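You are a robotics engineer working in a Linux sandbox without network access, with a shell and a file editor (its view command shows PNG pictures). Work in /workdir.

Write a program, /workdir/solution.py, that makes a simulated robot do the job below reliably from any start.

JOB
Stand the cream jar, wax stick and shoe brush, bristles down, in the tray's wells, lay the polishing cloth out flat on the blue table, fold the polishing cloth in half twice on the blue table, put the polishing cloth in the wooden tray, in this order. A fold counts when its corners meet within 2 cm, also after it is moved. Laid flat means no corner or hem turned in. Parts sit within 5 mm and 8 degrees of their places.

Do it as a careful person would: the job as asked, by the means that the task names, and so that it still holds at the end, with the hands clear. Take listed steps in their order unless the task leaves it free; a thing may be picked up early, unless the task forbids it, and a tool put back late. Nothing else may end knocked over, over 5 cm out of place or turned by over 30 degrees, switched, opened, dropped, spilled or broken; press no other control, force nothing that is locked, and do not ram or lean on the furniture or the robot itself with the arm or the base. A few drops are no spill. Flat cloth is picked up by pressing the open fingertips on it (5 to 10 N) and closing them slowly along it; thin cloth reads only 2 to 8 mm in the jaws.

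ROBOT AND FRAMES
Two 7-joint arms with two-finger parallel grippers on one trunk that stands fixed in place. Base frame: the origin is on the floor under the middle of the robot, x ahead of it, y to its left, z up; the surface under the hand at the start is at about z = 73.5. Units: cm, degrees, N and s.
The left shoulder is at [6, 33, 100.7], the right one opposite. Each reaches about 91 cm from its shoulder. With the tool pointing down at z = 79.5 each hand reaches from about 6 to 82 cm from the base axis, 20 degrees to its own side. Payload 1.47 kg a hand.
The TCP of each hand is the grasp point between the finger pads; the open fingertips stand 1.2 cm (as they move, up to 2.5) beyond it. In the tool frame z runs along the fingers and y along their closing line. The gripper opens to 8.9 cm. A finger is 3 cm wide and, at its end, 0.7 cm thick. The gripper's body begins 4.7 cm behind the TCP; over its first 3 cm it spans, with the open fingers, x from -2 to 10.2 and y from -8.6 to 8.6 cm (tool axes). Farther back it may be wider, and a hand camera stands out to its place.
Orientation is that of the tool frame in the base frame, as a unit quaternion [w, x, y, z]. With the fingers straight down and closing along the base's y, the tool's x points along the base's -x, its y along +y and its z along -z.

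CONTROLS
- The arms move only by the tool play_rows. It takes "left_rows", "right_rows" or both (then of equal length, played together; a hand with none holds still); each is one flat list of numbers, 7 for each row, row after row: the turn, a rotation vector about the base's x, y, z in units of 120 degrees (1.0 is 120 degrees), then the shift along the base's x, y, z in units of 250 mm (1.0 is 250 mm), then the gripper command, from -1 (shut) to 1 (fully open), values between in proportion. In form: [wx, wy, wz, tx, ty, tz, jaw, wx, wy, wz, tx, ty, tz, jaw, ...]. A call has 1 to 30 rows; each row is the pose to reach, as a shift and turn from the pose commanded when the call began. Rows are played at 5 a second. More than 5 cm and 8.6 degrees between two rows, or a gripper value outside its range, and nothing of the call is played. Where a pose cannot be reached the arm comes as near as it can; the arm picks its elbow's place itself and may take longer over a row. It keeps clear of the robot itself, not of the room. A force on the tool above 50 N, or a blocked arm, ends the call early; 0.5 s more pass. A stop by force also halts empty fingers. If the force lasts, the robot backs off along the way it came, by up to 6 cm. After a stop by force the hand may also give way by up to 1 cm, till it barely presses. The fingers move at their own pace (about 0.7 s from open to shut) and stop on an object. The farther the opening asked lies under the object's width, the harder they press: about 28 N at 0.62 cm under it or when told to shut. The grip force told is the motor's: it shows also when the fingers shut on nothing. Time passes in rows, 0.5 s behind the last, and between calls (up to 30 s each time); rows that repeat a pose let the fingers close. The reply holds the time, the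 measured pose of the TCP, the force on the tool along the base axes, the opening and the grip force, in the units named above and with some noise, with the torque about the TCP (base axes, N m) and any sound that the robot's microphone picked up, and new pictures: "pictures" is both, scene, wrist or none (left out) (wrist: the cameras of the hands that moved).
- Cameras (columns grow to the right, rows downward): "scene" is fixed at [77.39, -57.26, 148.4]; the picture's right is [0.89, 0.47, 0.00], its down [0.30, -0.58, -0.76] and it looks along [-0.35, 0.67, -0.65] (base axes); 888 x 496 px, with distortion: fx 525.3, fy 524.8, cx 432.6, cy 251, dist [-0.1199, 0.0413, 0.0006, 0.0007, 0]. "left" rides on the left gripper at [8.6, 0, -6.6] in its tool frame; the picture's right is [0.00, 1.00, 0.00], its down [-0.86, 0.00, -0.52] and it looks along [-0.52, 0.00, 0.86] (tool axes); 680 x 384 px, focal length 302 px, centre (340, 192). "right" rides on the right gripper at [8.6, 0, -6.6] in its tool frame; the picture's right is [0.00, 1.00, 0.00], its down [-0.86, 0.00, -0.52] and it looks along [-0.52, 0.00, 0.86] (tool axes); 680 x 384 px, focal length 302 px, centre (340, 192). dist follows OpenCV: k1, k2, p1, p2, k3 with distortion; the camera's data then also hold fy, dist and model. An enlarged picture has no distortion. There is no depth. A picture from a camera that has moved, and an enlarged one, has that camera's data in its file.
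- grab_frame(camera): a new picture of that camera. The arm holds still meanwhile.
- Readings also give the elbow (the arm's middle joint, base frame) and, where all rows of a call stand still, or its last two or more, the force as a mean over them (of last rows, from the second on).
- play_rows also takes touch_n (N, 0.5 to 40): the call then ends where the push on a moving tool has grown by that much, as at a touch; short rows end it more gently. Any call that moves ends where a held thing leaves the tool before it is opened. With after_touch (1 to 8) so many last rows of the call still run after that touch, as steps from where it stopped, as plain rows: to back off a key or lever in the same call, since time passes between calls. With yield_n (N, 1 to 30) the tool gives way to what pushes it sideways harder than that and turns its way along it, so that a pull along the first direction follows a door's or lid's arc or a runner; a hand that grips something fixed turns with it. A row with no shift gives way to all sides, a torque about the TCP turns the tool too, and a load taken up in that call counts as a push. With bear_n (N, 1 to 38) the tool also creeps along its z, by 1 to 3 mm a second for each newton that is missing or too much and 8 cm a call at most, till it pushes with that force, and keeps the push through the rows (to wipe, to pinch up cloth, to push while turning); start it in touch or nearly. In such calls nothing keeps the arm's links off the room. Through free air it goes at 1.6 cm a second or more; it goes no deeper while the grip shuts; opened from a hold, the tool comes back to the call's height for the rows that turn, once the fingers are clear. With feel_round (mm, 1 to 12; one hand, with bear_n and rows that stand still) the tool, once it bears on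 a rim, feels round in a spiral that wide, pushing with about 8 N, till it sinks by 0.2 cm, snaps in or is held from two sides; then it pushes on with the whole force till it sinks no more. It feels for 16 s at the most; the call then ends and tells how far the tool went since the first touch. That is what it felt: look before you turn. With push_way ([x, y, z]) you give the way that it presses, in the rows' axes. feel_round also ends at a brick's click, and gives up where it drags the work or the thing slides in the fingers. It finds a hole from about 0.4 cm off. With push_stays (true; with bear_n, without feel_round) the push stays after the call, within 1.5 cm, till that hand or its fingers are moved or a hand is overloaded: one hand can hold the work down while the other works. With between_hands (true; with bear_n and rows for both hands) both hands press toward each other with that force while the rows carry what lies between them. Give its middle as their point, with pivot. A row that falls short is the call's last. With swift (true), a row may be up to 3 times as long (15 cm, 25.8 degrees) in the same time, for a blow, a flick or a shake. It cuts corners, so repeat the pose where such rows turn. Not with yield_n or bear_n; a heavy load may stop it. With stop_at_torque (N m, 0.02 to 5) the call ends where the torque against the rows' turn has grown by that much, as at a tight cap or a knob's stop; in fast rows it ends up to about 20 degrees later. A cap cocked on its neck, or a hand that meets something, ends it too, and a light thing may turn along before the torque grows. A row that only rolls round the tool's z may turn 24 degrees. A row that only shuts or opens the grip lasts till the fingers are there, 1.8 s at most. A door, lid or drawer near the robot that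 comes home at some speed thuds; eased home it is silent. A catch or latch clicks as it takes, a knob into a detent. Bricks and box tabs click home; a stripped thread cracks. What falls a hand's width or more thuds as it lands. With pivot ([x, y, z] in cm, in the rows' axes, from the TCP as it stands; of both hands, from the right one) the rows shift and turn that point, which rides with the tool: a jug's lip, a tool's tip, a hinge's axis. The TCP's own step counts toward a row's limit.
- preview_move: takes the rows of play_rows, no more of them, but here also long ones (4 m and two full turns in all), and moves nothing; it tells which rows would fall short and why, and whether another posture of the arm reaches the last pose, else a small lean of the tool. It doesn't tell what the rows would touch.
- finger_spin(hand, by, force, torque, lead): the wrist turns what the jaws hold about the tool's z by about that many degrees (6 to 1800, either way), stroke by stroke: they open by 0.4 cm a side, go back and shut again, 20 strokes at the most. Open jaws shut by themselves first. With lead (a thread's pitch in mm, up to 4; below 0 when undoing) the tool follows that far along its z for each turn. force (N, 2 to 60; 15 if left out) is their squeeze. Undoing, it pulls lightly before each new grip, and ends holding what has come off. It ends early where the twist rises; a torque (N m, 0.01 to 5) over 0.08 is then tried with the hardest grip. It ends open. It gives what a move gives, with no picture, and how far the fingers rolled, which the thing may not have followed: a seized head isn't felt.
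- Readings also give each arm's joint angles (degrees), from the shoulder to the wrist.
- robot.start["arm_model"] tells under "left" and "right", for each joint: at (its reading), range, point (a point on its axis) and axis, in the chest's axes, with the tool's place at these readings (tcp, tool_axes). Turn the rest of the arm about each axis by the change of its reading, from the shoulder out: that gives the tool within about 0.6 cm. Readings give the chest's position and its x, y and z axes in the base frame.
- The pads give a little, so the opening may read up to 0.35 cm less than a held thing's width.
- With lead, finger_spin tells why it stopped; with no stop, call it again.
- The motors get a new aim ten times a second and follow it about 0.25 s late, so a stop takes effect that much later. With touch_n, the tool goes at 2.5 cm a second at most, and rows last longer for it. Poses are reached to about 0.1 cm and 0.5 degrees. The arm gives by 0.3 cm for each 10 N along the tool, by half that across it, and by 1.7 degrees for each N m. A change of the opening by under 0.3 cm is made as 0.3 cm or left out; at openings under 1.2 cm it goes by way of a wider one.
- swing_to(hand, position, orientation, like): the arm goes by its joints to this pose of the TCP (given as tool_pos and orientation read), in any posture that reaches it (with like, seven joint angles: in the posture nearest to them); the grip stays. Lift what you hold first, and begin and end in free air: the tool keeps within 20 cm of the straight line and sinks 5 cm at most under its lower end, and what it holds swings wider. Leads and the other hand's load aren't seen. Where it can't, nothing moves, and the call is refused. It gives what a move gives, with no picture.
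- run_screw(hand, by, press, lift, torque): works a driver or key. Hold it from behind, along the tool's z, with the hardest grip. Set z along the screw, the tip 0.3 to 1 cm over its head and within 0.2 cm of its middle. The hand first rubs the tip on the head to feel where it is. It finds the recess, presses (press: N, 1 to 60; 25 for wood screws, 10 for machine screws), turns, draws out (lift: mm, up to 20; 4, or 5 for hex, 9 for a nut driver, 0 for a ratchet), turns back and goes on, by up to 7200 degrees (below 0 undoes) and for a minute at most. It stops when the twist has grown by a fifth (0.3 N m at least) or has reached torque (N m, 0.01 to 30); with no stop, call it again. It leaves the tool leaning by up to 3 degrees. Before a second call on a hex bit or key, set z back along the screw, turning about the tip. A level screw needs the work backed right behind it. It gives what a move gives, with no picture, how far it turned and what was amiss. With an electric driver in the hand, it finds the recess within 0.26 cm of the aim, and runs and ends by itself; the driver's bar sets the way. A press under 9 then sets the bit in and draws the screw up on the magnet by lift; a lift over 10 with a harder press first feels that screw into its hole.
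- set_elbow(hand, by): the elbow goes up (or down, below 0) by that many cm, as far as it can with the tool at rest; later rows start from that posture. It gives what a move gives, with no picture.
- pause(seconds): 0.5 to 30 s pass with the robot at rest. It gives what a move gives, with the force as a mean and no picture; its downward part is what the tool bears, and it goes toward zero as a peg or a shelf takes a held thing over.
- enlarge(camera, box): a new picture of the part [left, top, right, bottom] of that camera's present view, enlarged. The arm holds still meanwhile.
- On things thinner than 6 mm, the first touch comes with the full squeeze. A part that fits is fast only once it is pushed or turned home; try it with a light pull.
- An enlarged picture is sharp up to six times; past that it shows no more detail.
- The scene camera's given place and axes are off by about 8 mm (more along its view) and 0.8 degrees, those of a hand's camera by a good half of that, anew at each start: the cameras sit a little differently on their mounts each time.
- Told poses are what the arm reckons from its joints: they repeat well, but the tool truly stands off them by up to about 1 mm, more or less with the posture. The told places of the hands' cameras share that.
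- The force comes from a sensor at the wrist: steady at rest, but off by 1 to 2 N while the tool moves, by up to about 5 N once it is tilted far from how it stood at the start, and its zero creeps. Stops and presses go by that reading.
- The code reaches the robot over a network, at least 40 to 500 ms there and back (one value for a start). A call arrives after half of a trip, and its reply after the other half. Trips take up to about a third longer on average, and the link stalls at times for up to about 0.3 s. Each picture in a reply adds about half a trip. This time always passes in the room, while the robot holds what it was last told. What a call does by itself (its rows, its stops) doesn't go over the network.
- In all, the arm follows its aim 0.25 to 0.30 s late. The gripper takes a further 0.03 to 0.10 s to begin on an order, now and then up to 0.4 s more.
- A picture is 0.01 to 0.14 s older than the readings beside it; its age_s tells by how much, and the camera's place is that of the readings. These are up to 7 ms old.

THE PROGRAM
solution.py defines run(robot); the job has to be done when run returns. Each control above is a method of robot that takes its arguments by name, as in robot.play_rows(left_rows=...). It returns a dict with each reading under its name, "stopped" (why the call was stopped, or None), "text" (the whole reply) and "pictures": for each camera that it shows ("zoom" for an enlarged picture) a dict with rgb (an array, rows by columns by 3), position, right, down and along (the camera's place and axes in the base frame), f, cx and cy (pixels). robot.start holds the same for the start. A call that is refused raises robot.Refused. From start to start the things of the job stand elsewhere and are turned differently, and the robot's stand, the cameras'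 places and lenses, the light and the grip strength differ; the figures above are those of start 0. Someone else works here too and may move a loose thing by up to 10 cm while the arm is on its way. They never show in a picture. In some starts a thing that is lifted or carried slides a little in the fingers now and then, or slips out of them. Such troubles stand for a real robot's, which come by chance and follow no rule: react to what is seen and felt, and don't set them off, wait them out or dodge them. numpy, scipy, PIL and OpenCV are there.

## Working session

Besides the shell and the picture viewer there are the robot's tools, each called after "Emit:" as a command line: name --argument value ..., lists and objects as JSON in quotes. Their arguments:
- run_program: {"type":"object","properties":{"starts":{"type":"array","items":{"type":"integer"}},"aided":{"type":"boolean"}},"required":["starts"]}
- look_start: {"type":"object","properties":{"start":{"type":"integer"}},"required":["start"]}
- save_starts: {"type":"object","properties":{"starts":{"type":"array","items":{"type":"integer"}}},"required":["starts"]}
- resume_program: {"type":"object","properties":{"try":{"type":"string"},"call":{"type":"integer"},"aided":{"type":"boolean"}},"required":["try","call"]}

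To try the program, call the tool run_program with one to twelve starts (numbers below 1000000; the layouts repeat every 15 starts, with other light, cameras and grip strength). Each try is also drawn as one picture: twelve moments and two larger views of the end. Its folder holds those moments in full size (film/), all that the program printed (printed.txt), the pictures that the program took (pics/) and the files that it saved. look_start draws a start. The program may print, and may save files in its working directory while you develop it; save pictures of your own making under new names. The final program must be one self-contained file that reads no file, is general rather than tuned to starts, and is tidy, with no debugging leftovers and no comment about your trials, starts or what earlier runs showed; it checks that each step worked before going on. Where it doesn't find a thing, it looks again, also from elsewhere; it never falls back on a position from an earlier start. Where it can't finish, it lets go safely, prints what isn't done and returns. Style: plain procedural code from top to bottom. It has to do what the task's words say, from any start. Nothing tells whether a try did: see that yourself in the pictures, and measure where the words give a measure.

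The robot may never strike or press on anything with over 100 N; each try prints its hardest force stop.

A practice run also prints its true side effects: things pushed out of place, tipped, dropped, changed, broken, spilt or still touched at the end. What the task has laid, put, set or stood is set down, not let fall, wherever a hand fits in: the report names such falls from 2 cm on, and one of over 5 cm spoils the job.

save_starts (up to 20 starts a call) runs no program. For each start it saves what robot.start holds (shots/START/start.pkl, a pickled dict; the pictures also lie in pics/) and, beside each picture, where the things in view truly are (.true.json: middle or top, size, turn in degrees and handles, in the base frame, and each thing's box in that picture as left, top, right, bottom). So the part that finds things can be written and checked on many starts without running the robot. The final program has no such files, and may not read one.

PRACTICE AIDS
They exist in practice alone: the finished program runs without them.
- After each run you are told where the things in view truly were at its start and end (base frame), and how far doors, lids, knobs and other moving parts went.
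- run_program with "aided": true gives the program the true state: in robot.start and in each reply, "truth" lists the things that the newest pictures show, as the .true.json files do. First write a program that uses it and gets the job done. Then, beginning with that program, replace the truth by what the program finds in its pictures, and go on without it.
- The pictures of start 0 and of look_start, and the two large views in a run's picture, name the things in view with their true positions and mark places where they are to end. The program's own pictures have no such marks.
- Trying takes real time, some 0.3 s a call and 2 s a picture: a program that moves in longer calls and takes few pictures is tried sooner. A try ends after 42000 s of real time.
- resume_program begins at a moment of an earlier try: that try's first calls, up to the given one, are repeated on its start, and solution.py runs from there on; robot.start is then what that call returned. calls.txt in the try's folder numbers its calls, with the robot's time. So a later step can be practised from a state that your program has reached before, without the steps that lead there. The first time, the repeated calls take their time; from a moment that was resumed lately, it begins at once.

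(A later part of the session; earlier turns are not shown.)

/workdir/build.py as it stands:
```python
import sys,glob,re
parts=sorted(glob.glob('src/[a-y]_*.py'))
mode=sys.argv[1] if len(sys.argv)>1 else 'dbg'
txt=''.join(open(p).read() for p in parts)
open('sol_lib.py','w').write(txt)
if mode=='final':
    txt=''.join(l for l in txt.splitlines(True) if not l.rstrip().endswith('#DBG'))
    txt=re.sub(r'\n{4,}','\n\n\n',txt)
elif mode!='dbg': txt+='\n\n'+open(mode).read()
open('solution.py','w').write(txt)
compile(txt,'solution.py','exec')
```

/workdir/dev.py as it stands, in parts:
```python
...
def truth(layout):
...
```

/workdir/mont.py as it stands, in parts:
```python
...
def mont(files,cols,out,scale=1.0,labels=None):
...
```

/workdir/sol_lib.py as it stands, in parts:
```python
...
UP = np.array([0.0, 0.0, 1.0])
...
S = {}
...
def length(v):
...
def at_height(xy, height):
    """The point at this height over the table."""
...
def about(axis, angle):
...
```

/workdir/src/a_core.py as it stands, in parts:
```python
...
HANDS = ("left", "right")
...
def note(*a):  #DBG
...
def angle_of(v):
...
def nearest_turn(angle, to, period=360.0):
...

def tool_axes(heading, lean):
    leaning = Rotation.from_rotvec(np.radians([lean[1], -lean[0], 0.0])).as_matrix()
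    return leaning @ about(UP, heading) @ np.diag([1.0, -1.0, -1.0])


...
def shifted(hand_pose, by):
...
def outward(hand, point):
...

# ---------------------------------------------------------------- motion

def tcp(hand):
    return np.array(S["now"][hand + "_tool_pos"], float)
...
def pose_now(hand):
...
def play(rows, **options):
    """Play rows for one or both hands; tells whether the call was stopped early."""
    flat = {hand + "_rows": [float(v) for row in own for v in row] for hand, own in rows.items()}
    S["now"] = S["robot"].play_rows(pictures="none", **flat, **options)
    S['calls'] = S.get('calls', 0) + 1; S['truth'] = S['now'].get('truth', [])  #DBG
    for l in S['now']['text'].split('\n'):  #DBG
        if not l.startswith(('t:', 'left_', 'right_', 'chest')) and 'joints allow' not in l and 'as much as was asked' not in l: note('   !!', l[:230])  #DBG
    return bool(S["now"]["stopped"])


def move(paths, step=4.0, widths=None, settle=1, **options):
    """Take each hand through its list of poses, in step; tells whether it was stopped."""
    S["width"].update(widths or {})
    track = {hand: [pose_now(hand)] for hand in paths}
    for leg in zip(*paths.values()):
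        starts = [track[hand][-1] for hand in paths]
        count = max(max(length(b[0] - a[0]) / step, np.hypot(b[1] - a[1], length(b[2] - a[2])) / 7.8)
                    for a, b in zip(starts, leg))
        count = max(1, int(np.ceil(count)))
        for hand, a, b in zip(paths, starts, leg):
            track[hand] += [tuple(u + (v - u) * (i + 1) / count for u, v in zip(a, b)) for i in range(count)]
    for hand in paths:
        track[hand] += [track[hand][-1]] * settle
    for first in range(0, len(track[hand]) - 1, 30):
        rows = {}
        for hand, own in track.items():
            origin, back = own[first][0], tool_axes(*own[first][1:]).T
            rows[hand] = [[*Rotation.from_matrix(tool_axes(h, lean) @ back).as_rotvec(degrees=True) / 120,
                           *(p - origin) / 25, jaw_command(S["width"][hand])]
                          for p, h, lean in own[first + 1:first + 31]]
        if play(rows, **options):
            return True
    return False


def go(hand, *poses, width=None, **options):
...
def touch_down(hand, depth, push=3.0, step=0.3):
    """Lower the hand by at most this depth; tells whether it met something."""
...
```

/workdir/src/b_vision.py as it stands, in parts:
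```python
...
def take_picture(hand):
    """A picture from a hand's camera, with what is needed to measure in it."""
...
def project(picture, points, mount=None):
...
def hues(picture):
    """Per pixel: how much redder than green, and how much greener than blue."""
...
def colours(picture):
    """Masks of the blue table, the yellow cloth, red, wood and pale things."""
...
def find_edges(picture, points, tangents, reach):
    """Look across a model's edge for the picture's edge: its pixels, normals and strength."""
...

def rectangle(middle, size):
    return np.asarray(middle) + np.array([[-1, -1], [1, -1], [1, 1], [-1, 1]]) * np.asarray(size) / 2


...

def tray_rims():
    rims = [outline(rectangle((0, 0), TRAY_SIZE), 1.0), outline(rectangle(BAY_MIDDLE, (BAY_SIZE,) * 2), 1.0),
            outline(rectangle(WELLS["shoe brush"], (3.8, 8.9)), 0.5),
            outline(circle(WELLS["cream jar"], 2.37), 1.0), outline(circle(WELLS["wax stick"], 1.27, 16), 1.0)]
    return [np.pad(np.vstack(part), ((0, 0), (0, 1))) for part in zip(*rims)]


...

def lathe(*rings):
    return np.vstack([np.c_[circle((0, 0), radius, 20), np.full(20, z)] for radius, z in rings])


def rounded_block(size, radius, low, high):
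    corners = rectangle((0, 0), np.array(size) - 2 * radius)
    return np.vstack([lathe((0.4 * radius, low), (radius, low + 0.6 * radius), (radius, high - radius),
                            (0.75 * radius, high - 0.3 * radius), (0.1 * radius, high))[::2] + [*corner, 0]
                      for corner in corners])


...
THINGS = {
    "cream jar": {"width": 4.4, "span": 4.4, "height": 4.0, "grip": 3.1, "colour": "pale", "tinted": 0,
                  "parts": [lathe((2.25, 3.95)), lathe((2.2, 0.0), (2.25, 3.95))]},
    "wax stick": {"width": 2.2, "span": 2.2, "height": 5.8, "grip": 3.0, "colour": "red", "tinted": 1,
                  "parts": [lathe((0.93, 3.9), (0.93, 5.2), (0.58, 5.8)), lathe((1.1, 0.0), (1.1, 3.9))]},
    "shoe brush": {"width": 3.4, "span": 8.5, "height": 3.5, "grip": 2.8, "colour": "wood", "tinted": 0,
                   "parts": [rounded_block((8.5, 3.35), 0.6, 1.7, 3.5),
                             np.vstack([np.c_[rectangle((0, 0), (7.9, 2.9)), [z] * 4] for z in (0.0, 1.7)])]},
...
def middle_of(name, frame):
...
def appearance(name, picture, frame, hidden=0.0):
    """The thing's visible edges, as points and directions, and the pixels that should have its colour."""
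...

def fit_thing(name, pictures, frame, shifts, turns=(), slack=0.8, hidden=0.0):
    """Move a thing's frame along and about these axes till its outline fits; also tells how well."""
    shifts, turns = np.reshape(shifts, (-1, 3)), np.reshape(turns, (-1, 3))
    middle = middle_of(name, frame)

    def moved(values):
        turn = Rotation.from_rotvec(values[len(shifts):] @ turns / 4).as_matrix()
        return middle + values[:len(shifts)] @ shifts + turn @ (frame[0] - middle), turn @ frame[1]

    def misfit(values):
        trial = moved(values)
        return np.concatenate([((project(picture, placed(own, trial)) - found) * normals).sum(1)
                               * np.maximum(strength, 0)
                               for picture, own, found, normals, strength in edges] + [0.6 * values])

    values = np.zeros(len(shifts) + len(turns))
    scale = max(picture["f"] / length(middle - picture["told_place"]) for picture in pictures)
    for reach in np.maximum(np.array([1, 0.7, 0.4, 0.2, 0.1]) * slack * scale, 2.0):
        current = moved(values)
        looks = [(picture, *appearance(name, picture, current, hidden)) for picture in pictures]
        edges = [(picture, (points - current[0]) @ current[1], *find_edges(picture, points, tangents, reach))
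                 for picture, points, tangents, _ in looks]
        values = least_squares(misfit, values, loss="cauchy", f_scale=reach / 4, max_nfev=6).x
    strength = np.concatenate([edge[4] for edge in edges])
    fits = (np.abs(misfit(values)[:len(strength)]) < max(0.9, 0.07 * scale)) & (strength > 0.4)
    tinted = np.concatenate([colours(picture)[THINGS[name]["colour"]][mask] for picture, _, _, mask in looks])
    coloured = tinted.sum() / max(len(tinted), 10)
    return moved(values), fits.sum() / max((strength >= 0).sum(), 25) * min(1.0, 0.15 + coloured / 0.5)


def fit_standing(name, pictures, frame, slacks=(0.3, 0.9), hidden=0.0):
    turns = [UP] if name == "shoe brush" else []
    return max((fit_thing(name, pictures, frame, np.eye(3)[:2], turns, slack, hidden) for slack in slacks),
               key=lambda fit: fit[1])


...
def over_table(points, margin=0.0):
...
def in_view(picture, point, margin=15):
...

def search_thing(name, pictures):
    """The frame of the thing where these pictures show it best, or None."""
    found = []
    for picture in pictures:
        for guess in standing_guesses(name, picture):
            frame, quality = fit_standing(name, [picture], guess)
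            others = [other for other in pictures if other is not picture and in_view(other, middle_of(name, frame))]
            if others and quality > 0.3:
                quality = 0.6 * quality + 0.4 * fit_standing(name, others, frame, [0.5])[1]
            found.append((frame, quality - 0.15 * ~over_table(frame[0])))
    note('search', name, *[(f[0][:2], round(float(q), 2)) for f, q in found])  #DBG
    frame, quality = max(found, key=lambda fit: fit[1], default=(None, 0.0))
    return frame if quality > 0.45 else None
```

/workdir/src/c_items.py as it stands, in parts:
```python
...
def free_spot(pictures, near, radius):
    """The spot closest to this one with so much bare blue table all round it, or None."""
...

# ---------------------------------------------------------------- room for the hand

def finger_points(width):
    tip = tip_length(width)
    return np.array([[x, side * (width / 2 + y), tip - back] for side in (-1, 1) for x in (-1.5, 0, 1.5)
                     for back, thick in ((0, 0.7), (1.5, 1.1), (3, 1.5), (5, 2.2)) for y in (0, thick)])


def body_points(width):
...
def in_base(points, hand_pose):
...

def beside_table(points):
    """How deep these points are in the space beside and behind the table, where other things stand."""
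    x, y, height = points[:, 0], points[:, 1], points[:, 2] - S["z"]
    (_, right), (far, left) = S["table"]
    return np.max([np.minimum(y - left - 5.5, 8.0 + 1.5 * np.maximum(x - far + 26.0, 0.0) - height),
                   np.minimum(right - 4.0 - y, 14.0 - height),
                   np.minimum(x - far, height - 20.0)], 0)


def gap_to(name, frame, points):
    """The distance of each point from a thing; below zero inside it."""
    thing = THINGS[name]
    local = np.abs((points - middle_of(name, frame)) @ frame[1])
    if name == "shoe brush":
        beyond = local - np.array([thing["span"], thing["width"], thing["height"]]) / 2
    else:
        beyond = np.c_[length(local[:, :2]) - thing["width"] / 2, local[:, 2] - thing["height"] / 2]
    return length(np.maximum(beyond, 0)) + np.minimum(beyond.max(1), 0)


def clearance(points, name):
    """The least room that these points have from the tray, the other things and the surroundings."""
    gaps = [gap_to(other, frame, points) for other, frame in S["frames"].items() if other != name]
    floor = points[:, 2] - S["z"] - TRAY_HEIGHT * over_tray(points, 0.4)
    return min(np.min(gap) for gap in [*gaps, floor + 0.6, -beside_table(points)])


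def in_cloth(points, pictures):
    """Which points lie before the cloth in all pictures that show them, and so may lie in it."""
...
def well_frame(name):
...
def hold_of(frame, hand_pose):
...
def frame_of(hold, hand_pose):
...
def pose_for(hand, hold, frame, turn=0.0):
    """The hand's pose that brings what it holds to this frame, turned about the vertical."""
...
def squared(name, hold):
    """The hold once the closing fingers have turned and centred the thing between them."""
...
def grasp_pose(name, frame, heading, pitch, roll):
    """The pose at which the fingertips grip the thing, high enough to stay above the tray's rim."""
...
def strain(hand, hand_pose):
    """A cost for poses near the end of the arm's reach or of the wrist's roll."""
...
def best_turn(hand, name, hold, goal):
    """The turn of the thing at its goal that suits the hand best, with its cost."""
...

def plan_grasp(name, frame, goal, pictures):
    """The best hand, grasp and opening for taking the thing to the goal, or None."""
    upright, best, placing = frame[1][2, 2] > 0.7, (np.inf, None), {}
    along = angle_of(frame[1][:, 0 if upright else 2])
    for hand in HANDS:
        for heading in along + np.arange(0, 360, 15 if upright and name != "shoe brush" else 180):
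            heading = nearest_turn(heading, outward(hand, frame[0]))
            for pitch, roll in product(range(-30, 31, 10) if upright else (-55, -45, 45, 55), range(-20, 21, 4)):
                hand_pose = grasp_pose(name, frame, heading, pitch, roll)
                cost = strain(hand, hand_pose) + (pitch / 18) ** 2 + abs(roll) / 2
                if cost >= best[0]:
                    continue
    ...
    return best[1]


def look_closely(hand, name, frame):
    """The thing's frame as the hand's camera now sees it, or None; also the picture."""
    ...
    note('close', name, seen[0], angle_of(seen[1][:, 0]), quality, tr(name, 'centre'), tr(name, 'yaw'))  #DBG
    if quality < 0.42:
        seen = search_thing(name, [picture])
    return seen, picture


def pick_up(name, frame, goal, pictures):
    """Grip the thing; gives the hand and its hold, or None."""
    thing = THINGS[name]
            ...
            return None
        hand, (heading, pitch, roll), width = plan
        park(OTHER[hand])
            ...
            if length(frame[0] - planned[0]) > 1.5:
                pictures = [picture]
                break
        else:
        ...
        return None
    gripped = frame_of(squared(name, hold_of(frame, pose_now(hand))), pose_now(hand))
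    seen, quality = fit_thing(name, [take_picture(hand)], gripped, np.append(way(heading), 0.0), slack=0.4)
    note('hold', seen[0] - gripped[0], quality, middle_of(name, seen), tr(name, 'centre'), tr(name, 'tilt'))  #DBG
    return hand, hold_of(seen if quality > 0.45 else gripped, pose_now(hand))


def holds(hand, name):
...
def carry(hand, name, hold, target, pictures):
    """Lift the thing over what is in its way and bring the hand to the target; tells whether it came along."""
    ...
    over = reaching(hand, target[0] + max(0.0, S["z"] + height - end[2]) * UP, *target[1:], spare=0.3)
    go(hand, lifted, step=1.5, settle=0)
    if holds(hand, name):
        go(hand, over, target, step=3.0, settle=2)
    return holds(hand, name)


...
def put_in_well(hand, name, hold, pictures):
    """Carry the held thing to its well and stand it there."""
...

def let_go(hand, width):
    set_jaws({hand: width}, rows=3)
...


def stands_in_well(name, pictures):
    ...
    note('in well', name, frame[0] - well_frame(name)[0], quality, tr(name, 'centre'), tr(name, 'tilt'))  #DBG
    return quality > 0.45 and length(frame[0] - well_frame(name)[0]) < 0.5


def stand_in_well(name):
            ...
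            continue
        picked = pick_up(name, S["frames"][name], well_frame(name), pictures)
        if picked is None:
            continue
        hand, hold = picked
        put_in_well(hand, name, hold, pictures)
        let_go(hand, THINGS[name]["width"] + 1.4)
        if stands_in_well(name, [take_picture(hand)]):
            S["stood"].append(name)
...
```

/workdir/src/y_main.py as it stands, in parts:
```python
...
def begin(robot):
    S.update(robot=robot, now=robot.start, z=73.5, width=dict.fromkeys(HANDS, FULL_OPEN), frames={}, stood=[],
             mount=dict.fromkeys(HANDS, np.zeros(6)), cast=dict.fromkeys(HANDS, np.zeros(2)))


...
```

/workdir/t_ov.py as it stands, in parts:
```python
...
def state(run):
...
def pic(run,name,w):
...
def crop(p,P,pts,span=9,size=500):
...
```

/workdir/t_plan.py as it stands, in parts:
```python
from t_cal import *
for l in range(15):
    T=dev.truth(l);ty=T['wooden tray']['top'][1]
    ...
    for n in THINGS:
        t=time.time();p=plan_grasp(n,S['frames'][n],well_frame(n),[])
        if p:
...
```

View /workdir/runs/008_start14/film.png

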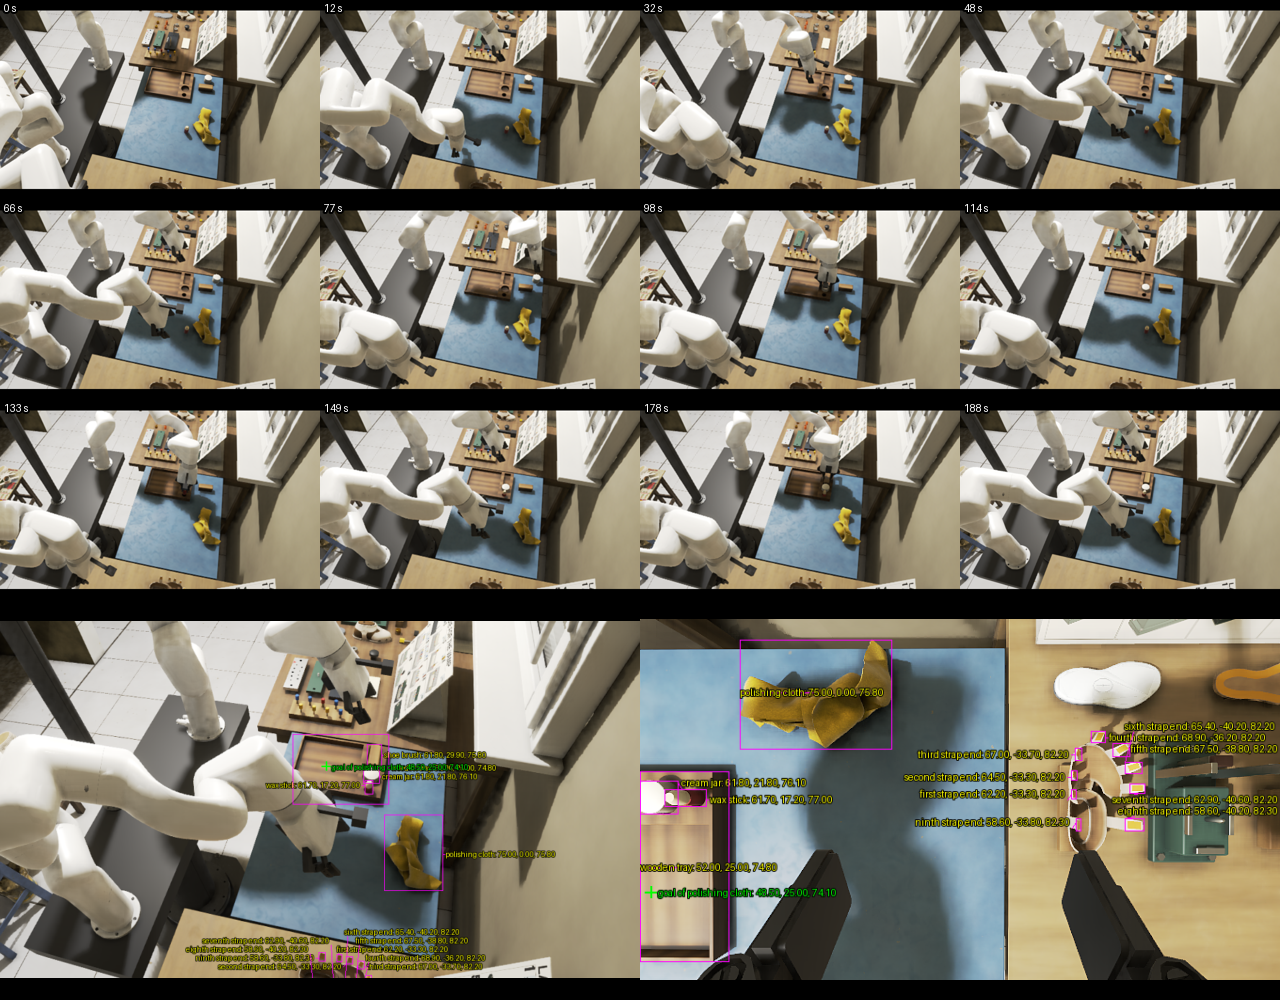

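```bash
cd /workdir; ls runs/008_start8/pics | grep png | tr '\n' ' '; echo; ls runs/008_start12/pics | grep png | tr '\n' ' '; echo;  ls runs/008_start18/pics | grep png | tr '\n' ' '; echo; ls runs/008_start21/pics | grep png | tr '\n' ' ';  f(){ sed 's/np.float64//g; s/array//g; s/  */ /g' | cut -c1-190; }; grep -A6 'left the' runs/008_start18/log.txt | f; grep -B2 'left the' runs/008_start18/log.txt | f
```

```text
000_left.png 000_right.png 000_scene.png 004_left.png 005_right.png 014_left.png 016_left.png 020_right.png 023_right.png 025_left.png 026_right.png 030_left.png 032_left.png 035_left.png 036_right.png 040_left.png 042_left.png 046_left.png 050_left.png 056_left.png 059_left.png 060_right.png 064_left.png 066_left.png 070_left.png 074_left.png 080_left.png 083_left.png 084_right.png 088_left.png 090_left.png 093_left.png 099_left.png 100_right.png 103_left.png 106_left.png 108_left.png 114_left.png 115_right.png 119_left.png 121_left.png 123_left.png 124_right.png 128_left.png 130_left.png 132_left.png 135_left.png 137_left.png 140_left.png 144_left.png 182_left.png 184_left.png 185_right.png 
000_left.png 000_right.png 000_scene.png 005_left.png 006_right.png 015_left.png 017_left.png 021_right.png 024_right.png 026_left.png 027_right.png 031_left.png 033_left.png 036_left.png 038_left.png 042_left.png 048_left.png 051_left.png 052_right.png 054_left.png 055_right.png 058_left.png 059_right.png 061_left.png 062_right.png 065_left.png 066_right.png 070_left.png 072_left.png 076_left.png 080_left.png 086_left.png 089_left.png 090_right.png 094_left.png 096_left.png 100_left.png 104_left.png 110_left.png 112_left.png 113_right.png 
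000_left.png 000_right.png 000_scene.png 005_left.png 006_right.png 015_left.png 017_left.png 021_right.png 024_right.png 026_left.png 027_right.png 031_right.png 034_right.png 038_right.png 042_right.png 048_right.png 051_left.png 052_right.png 056_left.png 059_left.png 063_left.png 067_left.png 073_left.png 076_left.png 077_right.png 081_left.png 083_left.png 087_left.png 091_left.png 094_left.png 095_right.png 099_left.png 101_left.png 104_left.png 108_left.png 114_left.png 116_left.png 117_right.png 
000_left.png 000_right.png 000_scene.png 004_left.png 005_right.png 014_left.png 016_left.png 020_right.png 023_right.png 025_left.png 026_right.png 030_left.png 033_left.png 035_left.png 037_left.png 041_left.png 045_left.png 051_left.png 054_left.png 055_right.png 059_right.png 061_right.png 065_right.png 069_right.png 075_right.png 078_left.png 079_right.png 081_left.png 082_right.png 085_left.png 086_right.png 088_left.png 089_right.png 092_left.png 093_right.png 097_left.png 099_left.png 102_left.png 106_left.png 112_left.png 115_left.png 116_right.png [144/114 #67] !! stopped in row 5 (left hand): the held thing left the tool; the commanded pose is now the measured one
[148/117 #70] in well shoe brush [0. 0. 0.] 0.0 [75.4, -3.4, 75.2] 0
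[151/120 #73] tray [51.82 9.88 0.37] 0.78
[151/122 #73] search shoe brush (([75.25, -3.41]), 0.91) (([70.07, 24.19]), 0.23) (([40.86, 28.89]), 0.31) (([75.34, -3.06]), 0.94) (([71.15, 21.37]), 0.29) (([81.48, 22.69]), 0.26)
[151/122 #73] plan shoe brush ((1.234567901234568), ('left', ((-38.83401561143893), 20, 0), 5.8))
[159/127 #76] close shoe brush [75.2 -3.48 73.52] 141.71 0.67 [75.4, -3.4, 75.2] -39.0
[162/128 #78] close shoe brush [75.19 -3.51 73.52] 140.92 0.67 [75.4, -3.4, 75.2] -39.0
[142/113 #66] hold [-0. 0. 0.] 0.62 [75.43 -3.52 75.27] [75.6, -3.5, 75.3] 0
[142/113 #66] carry at 7.8
[144/114 #67] !! stopped in row 5 (left hand): the held thing left the tool; the commanded pose is now the measured one
```

```bash
cd /workdir; python3 mont.py tmp/a.png 3 0.75 runs/008_start8/pics/{083,088,137}_left.png runs/008_start12/pics/{048,051}_left.png runs/008_start21/pics/{061,065,069,075}_right.png
```

```text
(no output)
```

View /workdir/tmp/a.png

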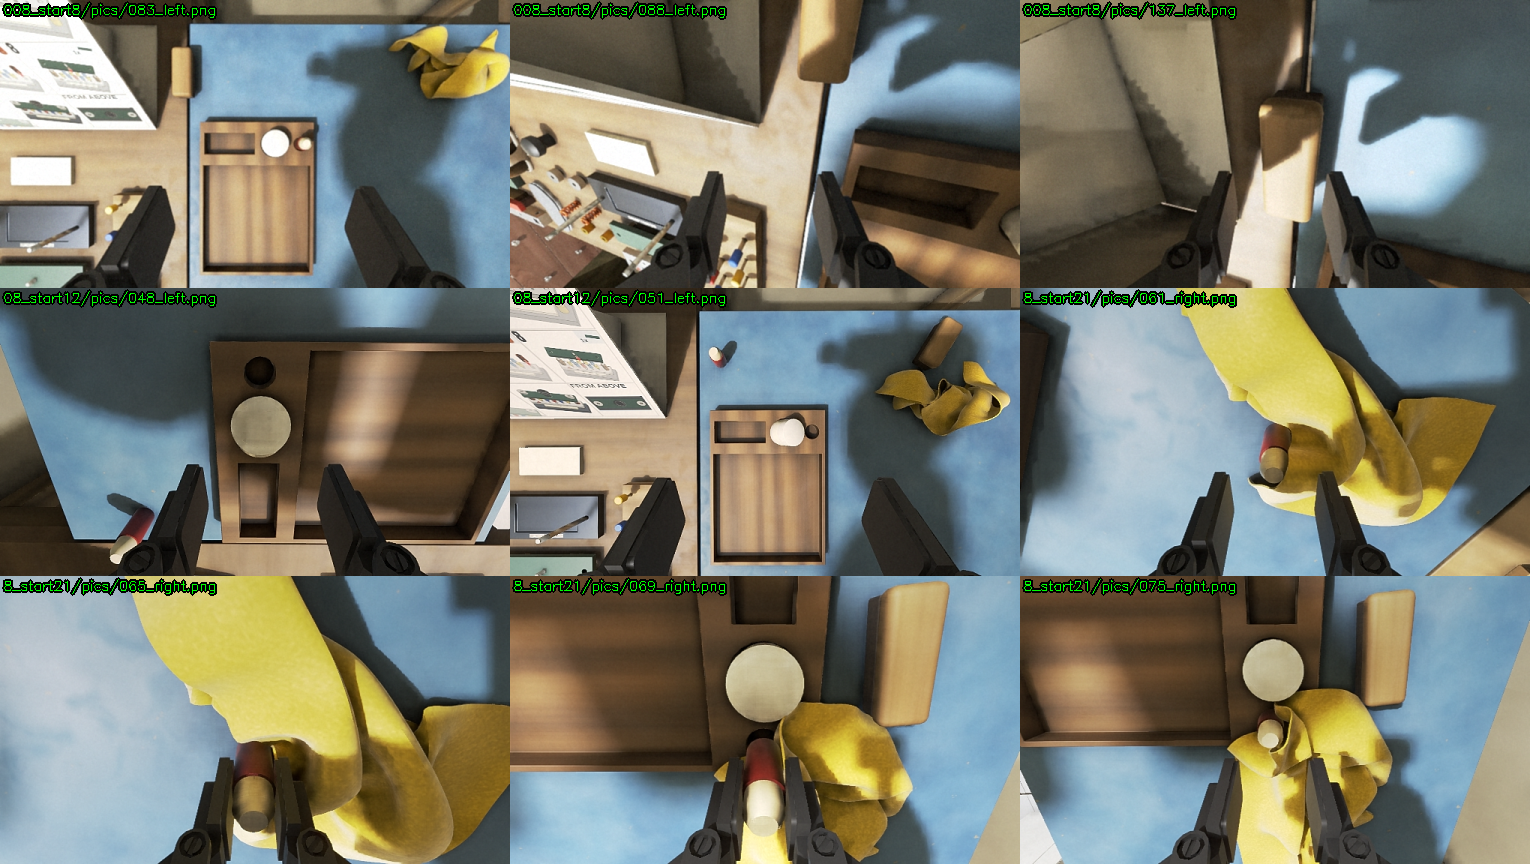

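```bash
cd /workdir; cat > t_b8.py <<'EOF'
from t_ov import *
run='008_start8';state(run);S['tray']=np.array([52,20,0.]);ims=[]
for name,w,xy,yaw in [('083_left',8.9,(74.1,33),0),('084_right',8.9,(74.1,33),0),('135_left',4.8,(74.1,33),0),('083_left',8.9,(65.69,33.97),0),('090_left',5.8,(65.3,25.5),90)]:
    p=pic(run,name,w);n='shoe brush';f=(at_height(xy,0),about(UP,yaw));g,q=fit_standing(n,[p],f)
    pts,tg,m=appearance(n,p,g);e=find_edges(p,pts,tg,2.0);w_,y_=hues(p)
    print(name,g[0],q,'col',colours(p)['wood'][m].mean(),p['cloth'][m].mean(),np.median(w_[m]),np.median(y_[m]),S['cast'],'str',(e[2]>0.4).mean(),(e[2]>0.99).mean())
    ims.append(crop(p,middle_of(n,g),pts,span=14,size=300))
mont(ims,5,'tmp/a.png')
EOF
python3 t_b8.py
```

```text
083_left [74.11 33.14 73.5 ] 0.4393939393939394 col 1.0 0.0 0.15662837 0.37427688 {'left': array([-0.01, -0.02]), 'right': array([0.01, 0.02])} str 0.8923076923076924 0.8769230769230769
084_right [74.1 33.  73.5] 0.0 col nan nan nan nan {'left': array([-0.01, -0.02]), 'right': array([0.01, 0.02])} str 0.0 0.0
135_left [74.06 32.99 73.5 ] 0.7678571428571429 col 0.9931146213041717 0.0 0.0704155 0.21511078 {'left': array([-0.01, -0.02]), 'right': array([0.01, 0.02])} str 0.9821428571428571 0.8928571428571429
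083_left [65.68 33.97 73.5 ] 0.6212121212121212 col 1.0 0.0 0.15661812 0.23700571 {'left': array([-0.01, -0.02]), 'right': array([0.01, 0.02])} str 0.696969696969697 0.6818181818181818
090_left [65.28 25.52 73.5 ] 0.45454545454545453 col 0.5938509236532747 0.0 0.2193203 0.29168797 {'left': array([-0.01, -0.02]), 'right': array([0.01, 0.02])} str 0.5454545454545454 0.4727272727272727/workdir/t_b8.py:6: RuntimeWarning: Mean of empty slice.
  print(name,g[0],q,'col',colours(p)['wood'][m].mean(),p['cloth'][m].mean(),np.median(w_[m]),np.median(y_[m]),S['cast'],'str',(e[2]>0.4).mean(),(e[2]>0.99).mean())
numpy/_core/_methods.py:144: RuntimeWarning: invalid value encountered in scalar divide
  ret = ret.dtype.type(ret / rcount)
numpy/_core/fromnumeric.py:3860: RuntimeWarning: Mean of empty slice.
  return _methods._mean(a, axis=axis, dtype=dtype,
numpy/_core/_methods.py:144: RuntimeWarning: invalid value encountered in divide
  ret = ret.dtype.type(ret / rcount)
```

View /workdir/tmp/a.png

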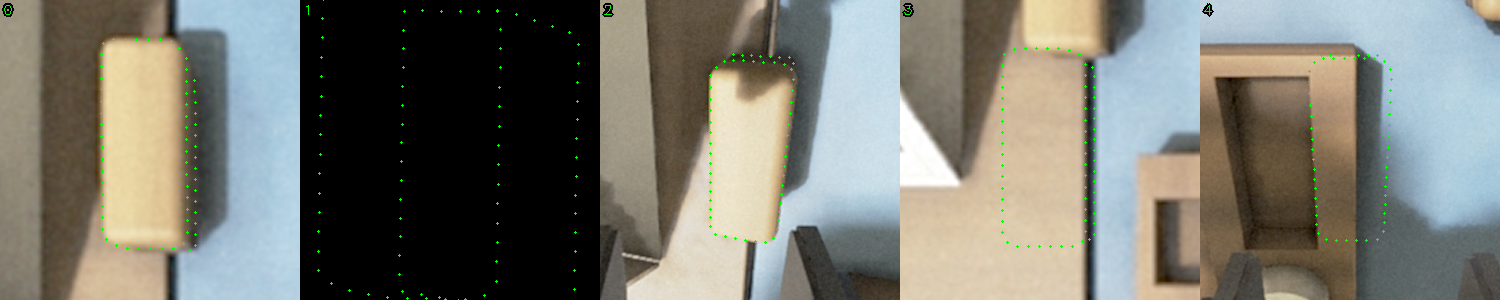

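```bash
cd /workdir; python3 - <<'EOF'
p='src/b_vision.py';s=open(p).read()
a=s.index("    strength = np.concatenate([edge[4] for edge in edges])");b=s.index('def fit_standing')
s=s[:a]+'''    return moved(values), np.mean([agreement(name, picture, moved(values), hidden) for picture in pictures])


'''+s[b:]
s=s.replace('def fit_thing(','''def agreement(name, picture, frame, hidden=0.0):
    """How well the picture shows the thing at this frame, by edges all round it and by colour: 0 to 1."""
    points, tangents, tinted = appearance(name, picture, frame, hidden)
    middle, pixels = middle_of(name, frame), project(picture, points)
    tolerance = max(1.4, 0.08 * picture["f"] / length(middle - picture["told_place"]))
    found, _, strength = find_edges(picture, points, tangents, tolerance + 1)
    fits = (length(found - pixels) < tolerance) & (strength > 0.4)
    sectors = (np.arctan2(*(pixels - pixels.mean(0)).T) * 4 / np.pi).astype(float) % 8 // 1
    shares = sorted(fits[own].mean() for own in [(sectors == k) & (strength >= 0) for k in range(8)] if own.sum() > 1)
    if len(shares) < 3:
        return 0.0
    coloured = colours(picture)[THINGS[name]["colour"]][tinted].sum() / max(tinted.sum(), 10)
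    return (np.mean(shares) + np.mean(shares[:(len(shares) + 1) // 3])) / 2 * min(1.0, 0.15 + coloured / 0.5)


def fit_thing(''')
s=s.replace('''        current = moved(values)
        looks = [(picture, *appearance(name, picture, current, hidden)) for picture in pictures]
        edges = [(picture, (points - current[0]) @ current[1], *find_edges(picture, points, tangents, reach))
                 for picture, points, tangents, _ in looks]
''','''        current, edges = moved(values), []
        for picture in pictures:
            points, tangents, _ = appearance(name, picture, current, hidden)
            edges.append((picture, (points - current[0]) @ current[1], *find_edges(picture, points, tangents, reach)))
''')
s=s.replace("sectors = (np.arctan2(*(pixels - pixels.mean(0)).T) * 4 / np.pi).astype(float) % 8 // 1","sectors = np.floor(np.arctan2(*(pixels - pixels.mean(0)).T) * 4 / np.pi) % 8")
s=s.replace("quality - 0.15 * ~over_table(frame[0])","quality - 0.05 * ~over_table(frame[0])")
open(p,'w').write(s)
EOF
python3 build.py; python3 t_b8.py 2>/dev/null | cut -c1-60; cat > t_s.py <<'EOF'
from t_ov import *
import glob
for run in sorted(glob.glob('runs/00[78]_*')):
    run=run[5:];state(run);T=dev.truth(int(run.split('start')[1]));S['tray']=np.array([52,T['wooden tray']['top'][1],0])
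    fs=sorted(glob.glob(f'runs/{run}/pics/*_[lr]*.png'))[2:4];P=[pic(run,f.split('/')[-1][:-4],8.89) for f in fs];o=[]
    def nt(k,n,*f):
        t=[q for xy,q in f if length(xy-T[n]['centre'][:2])<0.7];w=[q for xy,q in f if length(xy-T[n]['centre'][:2])>=0.7]
        o.append(f'{n[:5]} {max(t,default=0):.2f}/{max(w,default=0):.2f}')
    L.note=nt
    for n in THINGS: search_thing(n,P)
    print(run,*o)
EOF
python3 t_s.py; python3 t_it2.py | head -6 | sed 's/array//g;s/np.float64//g'
```

```text
083_left [74.11 33.14 73.5 ] 0.5996527777777777 col 1.0 0.0 
084_right [74.1 33.  73.5] 0.0 col nan nan nan nan {'left': 
135_left [74.06 32.99 73.5 ] 0.7498931623931624 col 0.993114
083_left [65.69 33.97 73.5 ] 0.284375 col 1.0 0.0 0.15673542
090_left [65.28 25.52 73.5 ] 0.2674242424242424 col 0.593850
007_start0 cream 0.93/0.30 wax s 0.89/0.00 shoe  1.00/0.31
007_start1 cream 0.94/0.21 wax s 0.90/0.00 shoe  0.95/0.29
007_start3 cream 0.83/0.28 wax s 0.94/0.10 shoe  1.00/0.28
007_start6 cream 0.86/0.28 wax s 0.46/0.00 shoe  1.00/0.23
008_start12 cream 0.96/0.32 wax s 0.95/0.00 shoe  0.98/0.25
008_start14 cream 0.98/0.20 wax s 0.88/0.00 shoe  1.00/0.28
008_start18 cream 0.78/0.31 wax s 0.94/0.09 shoe  1.00/0.24
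008_start2 cream 0.97/0.38 wax s 0.91/0.00 shoe  1.00/0.32
008_start21 cream 0.92/0.32 wax s 0.43/0.00 shoe  0.95/0.30
008_start4 cream 1.00/0.25 wax s 0.95/0.00 shoe  0.93/0.23
008_start8 cream 0.93/0.28 wax s 0.95/0.00 shoe  0.40/0.57
008_start9 cream 1.00/0.40 wax s 0.99/0.00 shoe  0.95/0.34
cream jar (([ 0.09, -0.08,  0.  ]), (1.0)) (([ 0.08, -0.08,  0.  ]), (1.0)) (([ 0.09, -0.08,  0.  ]), (1.0))
shoe brush (([ 0.14, -0.03,  0.  ]), (0.61)) (([ 0.14, -0.02,  0.  ]), (0.63)) (([ 0.09, -0.02,  0.  ]), (0.55))
wax stick (([ 0.02, -0.08,  0.  ]), (0.73)) (([ 0.03, -0.09,  0.  ]), (0.73)) (([ 0.02, -0.08,  0.  ]), (0.71))
wax stick (([-0.18,  0.02,  0.  ]), (1.0)) (([-0.18,  0.02,  0.  ]), (1.0)) (([-0.18,  0.02,  0.  ]), (1.0))
shoe brush (([-0.12, -0.01,  0.  ]), (0.62)) (([-0.12, -0.01,  0.  ]), (0.66)) (([-0.12, -0.01,  0.  ]), (0.62))
shoe brush (([0.08, 0.02, 0.  ]), (0.54)) (([0.13, 0.  , 0.  ]), (0.68)) (([0.08, 0.01, 0.  ]), (0.5))
```

```bash
cd /workdir; cat > t_br.py <<'EOF'
from t_ov import *
import glob,re,copy
L.note=lambda *a:None
cs=[];n='shoe brush'
for run in sorted(glob.glob('runs/00[78]_*')):
    run=run[5:];state(run);T=dev.truth(int(run.split('start')[1]))[n];f=(at_height(T['centre'],0),about(UP,T['yaw']));k=0
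    fs=sorted(glob.glob(f'runs/{run}/pics/*_[lr]*.png'))
    for fn in fs[2:3]+fs[8:-5]:
        p=pic(run,fn.split('/')[-1][:-4],5.8);d=length(p['told_place']-f[0])
        if (d<24 and k<2 or fn==fs[2]) and in_view(p,middle_of(n,f),70):
            g,q=fit_standing(n,[p],f)
            if q>0.3: cs.append((copy.deepcopy(S['mount']),S['z'],p,g));k+=d<24
print(len(cs))
def ev(v):
    Lx,W,r,lo,hi,bl,bw=v
    THINGS[n]['parts']=[rounded_block((Lx,W),r,lo,hi),np.vstack([np.c_[rectangle((0,0),(bl,bw)),[z]*4] for z in (0,lo)])];o=[]
    for m,z,p,g in cs:
        S['mount']=m;S['z']=z;o.append(fit_thing(n,[p],g,np.eye(3)[:2],[UP],0.15)[1])
    return np.mean(o),np.min(o)
v=np.array([8.5,3.35,0.6,1.7,3.5,7.9,2.9]);b=ev(v);print(v,b)
for it in range(2):
  for i,d in enumerate([.1,.08,.15,.15,.1,.15,.12]):
    for s in (1,-1):
        w=v.copy();w[i]+=s*d;e=ev(w)
        if e[0]>b[0]: v,b=w,e;break
  print(v,b,flush=True)
EOF
time python3 t_br.py; cat > t_x.py <<'EOF'
from t_ov import *
state('008_start8');S['tray']=np.array([52,20,0.]);P=[pic('008_start8',k,8.89) for k in ('025_left','026_right')];search_thing('shoe brush',P)
P=[pic('008_start8',k,8.89) for k in ('004_left','005_right')];search_thing('shoe brush',P)
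EOF
python3 t_x.py
```

```text
36
[8.5  3.35 0.6  1.7  3.5  7.9  2.9 ] (np.float64(0.7073336048596466), np.float64(0.3179976851851852))
[8.5  3.43 0.6  1.7  3.5  7.9  2.9 ] (np.float64(0.9254184826233437), np.float64(0.43788728632478635))
[8.5  3.43 0.6  1.7  3.5  7.9  2.9 ] (np.float64(0.9254184826233437), np.float64(0.43788728632478635))
   search shoe brush (array([74.15, 33.17]), 0.55) (array([74.05, 35.66]), 0.2) (array([65.68, 34.04]), 0.23) (array([ 38.9 , -35.43]), 0.04) (array([61.5 ,  7.93]), 0.26) (array([ 42.1 , -32.55]), 0.07)
   search shoe brush (array([74.15, 33.19]), 0.4) (array([74.  , 35.68]), 0.18) (array([40.66, 34.02]), 0.57) (array([ 40.04, -34.64]), 0.01) (array([ 81.74, -32.88]), 0.22) (array([ 41.33, -32.72]), 0.1)
real	0m20.710s
user	0m20.416s
sys	0m0.245s
```

```bash
cd /workdir; python3 - <<'EOF'
p='src/b_vision.py';s=open(p).read()
s=s.replace("rounded_block((8.5, 3.35)","rounded_block((8.5, 3.43)")
a=s.index("            found.append((frame, quality - 0.05");
s=s[:a]+'''            misses = sum(length(spot - frame[0]) < 2.0 for spot in S["misses"])
            found += [(frame, quality - 0.1 * ~over_table(frame[0]) - 0.15 * misses)] if quality > least else []
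    note('search', name, *[(f[0][:2], round(float(q), 2)) for f, q in found])  #DBG
    return max(found, key=lambda fit: fit[1], default=[None])[0]
'''
s=s.replace("def search_thing(name, pictures):","def search_thing(name, pictures, least=0.33):")
# geometry helpers move to the core part
def cut(s,start,end):
    a=s.index(start);b=s.index(end);return s[:a]+s[b:],s[a:b]
s,rect=cut(s,'def rectangle','def tray_rims')
s,lathe=cut(s,'def lathe','def rounded_block')
open(p,'w').write(s)

p='src/c_items.py';s=open(p).read()
s,hand=cut(s,'def finger_points','def beside_table')
s,_=cut(s,'def beside_table','def gap_to')
s=s.replace("-beside_table(points)])","-np.max(intrusions(points), 0)])")
s=s.replace("room for the hand","room among the things")
a=s.index('def plan_grasp');b=s.index('def look_closely')
s=s[:a]+'''def plan_grasp(name, frame, pictures):
    """The best hand, grasp and opening for the thing, and a spot to set it down first if need be; or None."""
    upright, best, placing = frame[1][2, 2] > 0.7, (np.inf, None), {}
    along = angle_of(frame[1][:, 0 if upright else 2])
    spot = free_spot(pictures, S["tray"][:2] + [0.0, -20.0], 7.0)
    for hand in HANDS:
        for heading in along + np.arange(0, 360, 15 if upright and name != "shoe brush" else 180):
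            heading = nearest_turn(heading, outward(hand, frame[0]))
            for pitch, roll in product(range(-30, 31, 10) if upright else (-55, -45, 45, 55), range(-20, 21, 4)):
                hand_pose = grasp_pose(name, frame, heading, pitch, roll)
                cost = strain(hand, hand_pose) + (pitch / 18) ** 2 + abs(roll) / 2
                if cost >= best[0]:
                    continue
                if (hand, pitch) not in placing:
                    hold = squared(name, hold_of(frame, hand_pose))
                    placing[hand, pitch] = best_turn(hand, name, hold, well_frame(name))[0] if upright else np.inf
                direct = abs(roll) <= 4 and placing[hand, pitch] < 8
                cost += placing[hand, pitch] if direct else np.inf if spot is None else 8
                for extra in (2.4, 1.4):
                    width = THINGS[name]["width"] + extra
                    fingers, body = (np.vstack([in_base(points, shifted(hand_pose, lift * UP)) for lift in lifts])
                                     for points, lifts in ((finger_points(width), (0, 2)), (body_points(width), (0,))))
                    room = min(clearance(fingers, name), clearance(body, name) - 0.3)
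                    pushed = np.max(intrusions(body + 8 * UP))
                    total = (cost + 2.4 - extra + (np.inf if room < 0.2 else 4 * max(0.0, 0.8 - room))
                             + 0.5 * max(pushed, 0.0)
                             + 30 * in_cloth(fingers, pictures).mean() + 10 * in_cloth(body, pictures).mean())
                    if total < best[0]:
                        best = (total, (hand, (heading, pitch, roll), width, None if direct else spot))
    note('plan', name, best)  #DBG
    return best[1]


'''+s[b:]
s=s.replace('''    if quality < 0.42:
        seen = search_thing(name, [picture])
''','''    if quality < 0.38:
        S["misses"].append(frame[0])
        seen = search_thing(name, [picture], least=0.6)
''')
s=s.replace('''def pick_up(name, frame, goal, pictures):
    """Grip the thing; gives the hand and its hold, or None."""''','''def pick_up(name, frame, pictures):
    """Grip the thing; gives the hand, its hold and where to set it down first, or None."""''')
s=s.replace("plan_grasp(name, frame, goal, pictures)","plan_grasp(name, frame, pictures)").replace("roll), width = plan","roll), width, spot = plan")
s=s.replace("pictures = [picture]\n","pictures = [*pictures, picture]\n")
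s=s.replace('''    gripped = frame_of(squared(name, hold_of(frame, pose_now(hand))), pose_now(hand))
''','''    gripped = frame if abs(roll) > 4 else frame_of(squared(name, hold_of(frame, pose_now(hand))), pose_now(hand))
''').replace("quality > 0.45 else gripped, pose_now(hand))","quality > 0.45 else gripped, pose_now(hand)), spot")
s=s.replace('''    go(hand, lifted, step=1.5, settle=0)
    if holds(hand, name):
        go(hand, over, target, step=3.0, settle=2)
    return holds(hand, name)''','''    return not (go(hand, lifted, step=1.5, settle=0) or not holds(hand, name)
                or go(hand, over, target, step=2.5, settle=2) or not holds(hand, name))''')
s=s.replace('''def let_go(''','''def put_on_table(hand, name, hold, spot, pictures):
    """Stand the held thing on this spot, from where it can be taken with a better grasp."""
    goal = (at_height(spot, 0.0), np.eye(3))
    target = pose_for(hand, hold, goal, best_turn(hand, name, hold, goal)[1])
    if carry(hand, name, hold, shifted(target, 2.0 * UP), pictures):
        touch_down(hand, 2.6)


def let_go(''')
s=s.replace('''        picked = pick_up(name, S["frames"][name], well_frame(name), pictures)
        if picked is None:
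            continue
        hand, hold = picked
        put_in_well(hand, name, hold, pictures)
''','''        picked = pick_up(name, S["frames"][name], pictures)
        if picked is None:
            continue
        hand, hold, spot = picked
        if spot is None:
            put_in_well(hand, name, hold, pictures)
        else:
            put_on_table(hand, name, hold, spot, pictures)
''')
s=s.replace("if stands_in_well(name, [take_picture(hand)]):","if spot is None and stands_in_well(name, [take_picture(hand)]):")
s=s.replace("quality > 0.45 and length(frame[0] - well","quality > 0.3 and length(frame[0] - well")
open(p,'w').write(s)

p='src/a_core.py';s=open(p).read()
s=s.replace("def tool_axes(",rect+lathe+"def tool_axes(")
s=s.replace("# ---------------------------------------------------------------- motion\n\n",'''# ---------------------------------------------------------------- room for the hand

'''+hand+'''def intrusions(points):
    """How deep each point is in the space kept for things behind, left of and right of the table."""
    x, y, height = points[:, 0], points[:, 1], points[:, 2] - S["z"]
    (_, right), (far, left) = S["table"]
    return np.array([np.minimum(x - far, 2.0 * (height - 18.5)),
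                     np.minimum(y - left - 5.5, 8.0 + 1.5 * np.maximum(x - far + 26.0, 0.0) - height),
                     np.minimum(right - 4.0 - y, 14.0 - height)])


def kept_clear(hand_pose, width):
    """This pose, pushed back toward the table as far as the hand intrudes on the surroundings."""
    if S["table"] is None:
        return hand_pose
    behind, left, right = np.maximum(intrusions(in_base(body_points(width), hand_pose)).max(1), 0.0)
    return shifted(hand_pose, [-behind, right - left, 0.0])


# ---------------------------------------------------------------- motion

''')
a=s.index('def move(');b=s.index("    for first in range(0, len(track")
s=s[:a]+'''def spaced(paths, step):
    """The hands' paths with poses put in between, in step with each other and near enough to be rows."""
    track = {hand: [pose_now(hand)] for hand in paths}
    for leg in zip(*paths.values()):
        starts = [own[-1] for own in track.values()]
        count = max(max(length(b[0] - a[0]) / step, np.hypot(b[1] - a[1], length(b[2] - a[2])) / 7.8)
                    for a, b in zip(starts, leg))
        count = max(1, int(np.ceil(count - 1e-6)))
        for own, a, b in zip(track.values(), starts, leg):
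            own += [tuple(u + (v - u) * (i + 1) / count for u, v in zip(a, b)) for i in range(count)]
    return track


def move(paths, step=4.0, widths=None, settle=1, **options):
    """Take each hand through its list of poses, in step; tells whether it was stopped."""
    S["width"].update(widths or {})
    track = spaced({hand: [kept_clear(own, S["width"][hand]) for own in poses[1:]]
                    for hand, poses in spaced(paths, step).items()}, min(step + 0.5, 4.9))
    for hand in paths:
        track[hand] += [track[hand][-1]] * settle
'''+s[b:]
s=s.replace("and 'as much as was asked' not in l","and 'as much as was asked' not in l and 'stops so far' not in l")
open(p,'w').write(s)
p='src/y_main.py';s=open(p).read()
s=s.replace("frames={}, stood=[],","frames={}, stood=[],\n             table=None, misses=[],")
open(p,'w').write(s)
EOF
python3 build.py && sed -i 's/well_frame(n),\[\])/[])/; s/^for l in range(15):/L.free_spot=lambda *a:np.array([52,0.])\nfor l in (1,8,12,14):/' t_plan.py && python3 t_plan.py
```

```text
1 | left [-60.  10.   0.] 6.8 -> -90 (0.3s) | left [ 0. 10.  0.] 4.6 -> -90 (0.3s) | left [-148.  -30.   -4.] 4.8 -> -90 (0.1s)
8 | left [-75.  10.   0.] 6.8 -> -90 (0.3s) | left [ 0. 10.  0.] 4.6 -> -90 (0.3s) | left [ 0.  0. 20.] 4.8 -> 90 (0.1s)
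12 | left [0. 0. 0.] 6.8 -> -90 (0.3s) | left [-90.   0.   0.] 4.6 -> -90 (0.3s) | left [-32.  30.   0.] 5.8 -> 90 (0.0s)
14 | left [-90.   0.   0.] 6.8 -> -90 (0.3s) | left [ 0. 10.  0.] 4.6 -> -90 (0.3s) | left [3. 0. 0.] 5.8 -> -90 (0.0s)
```

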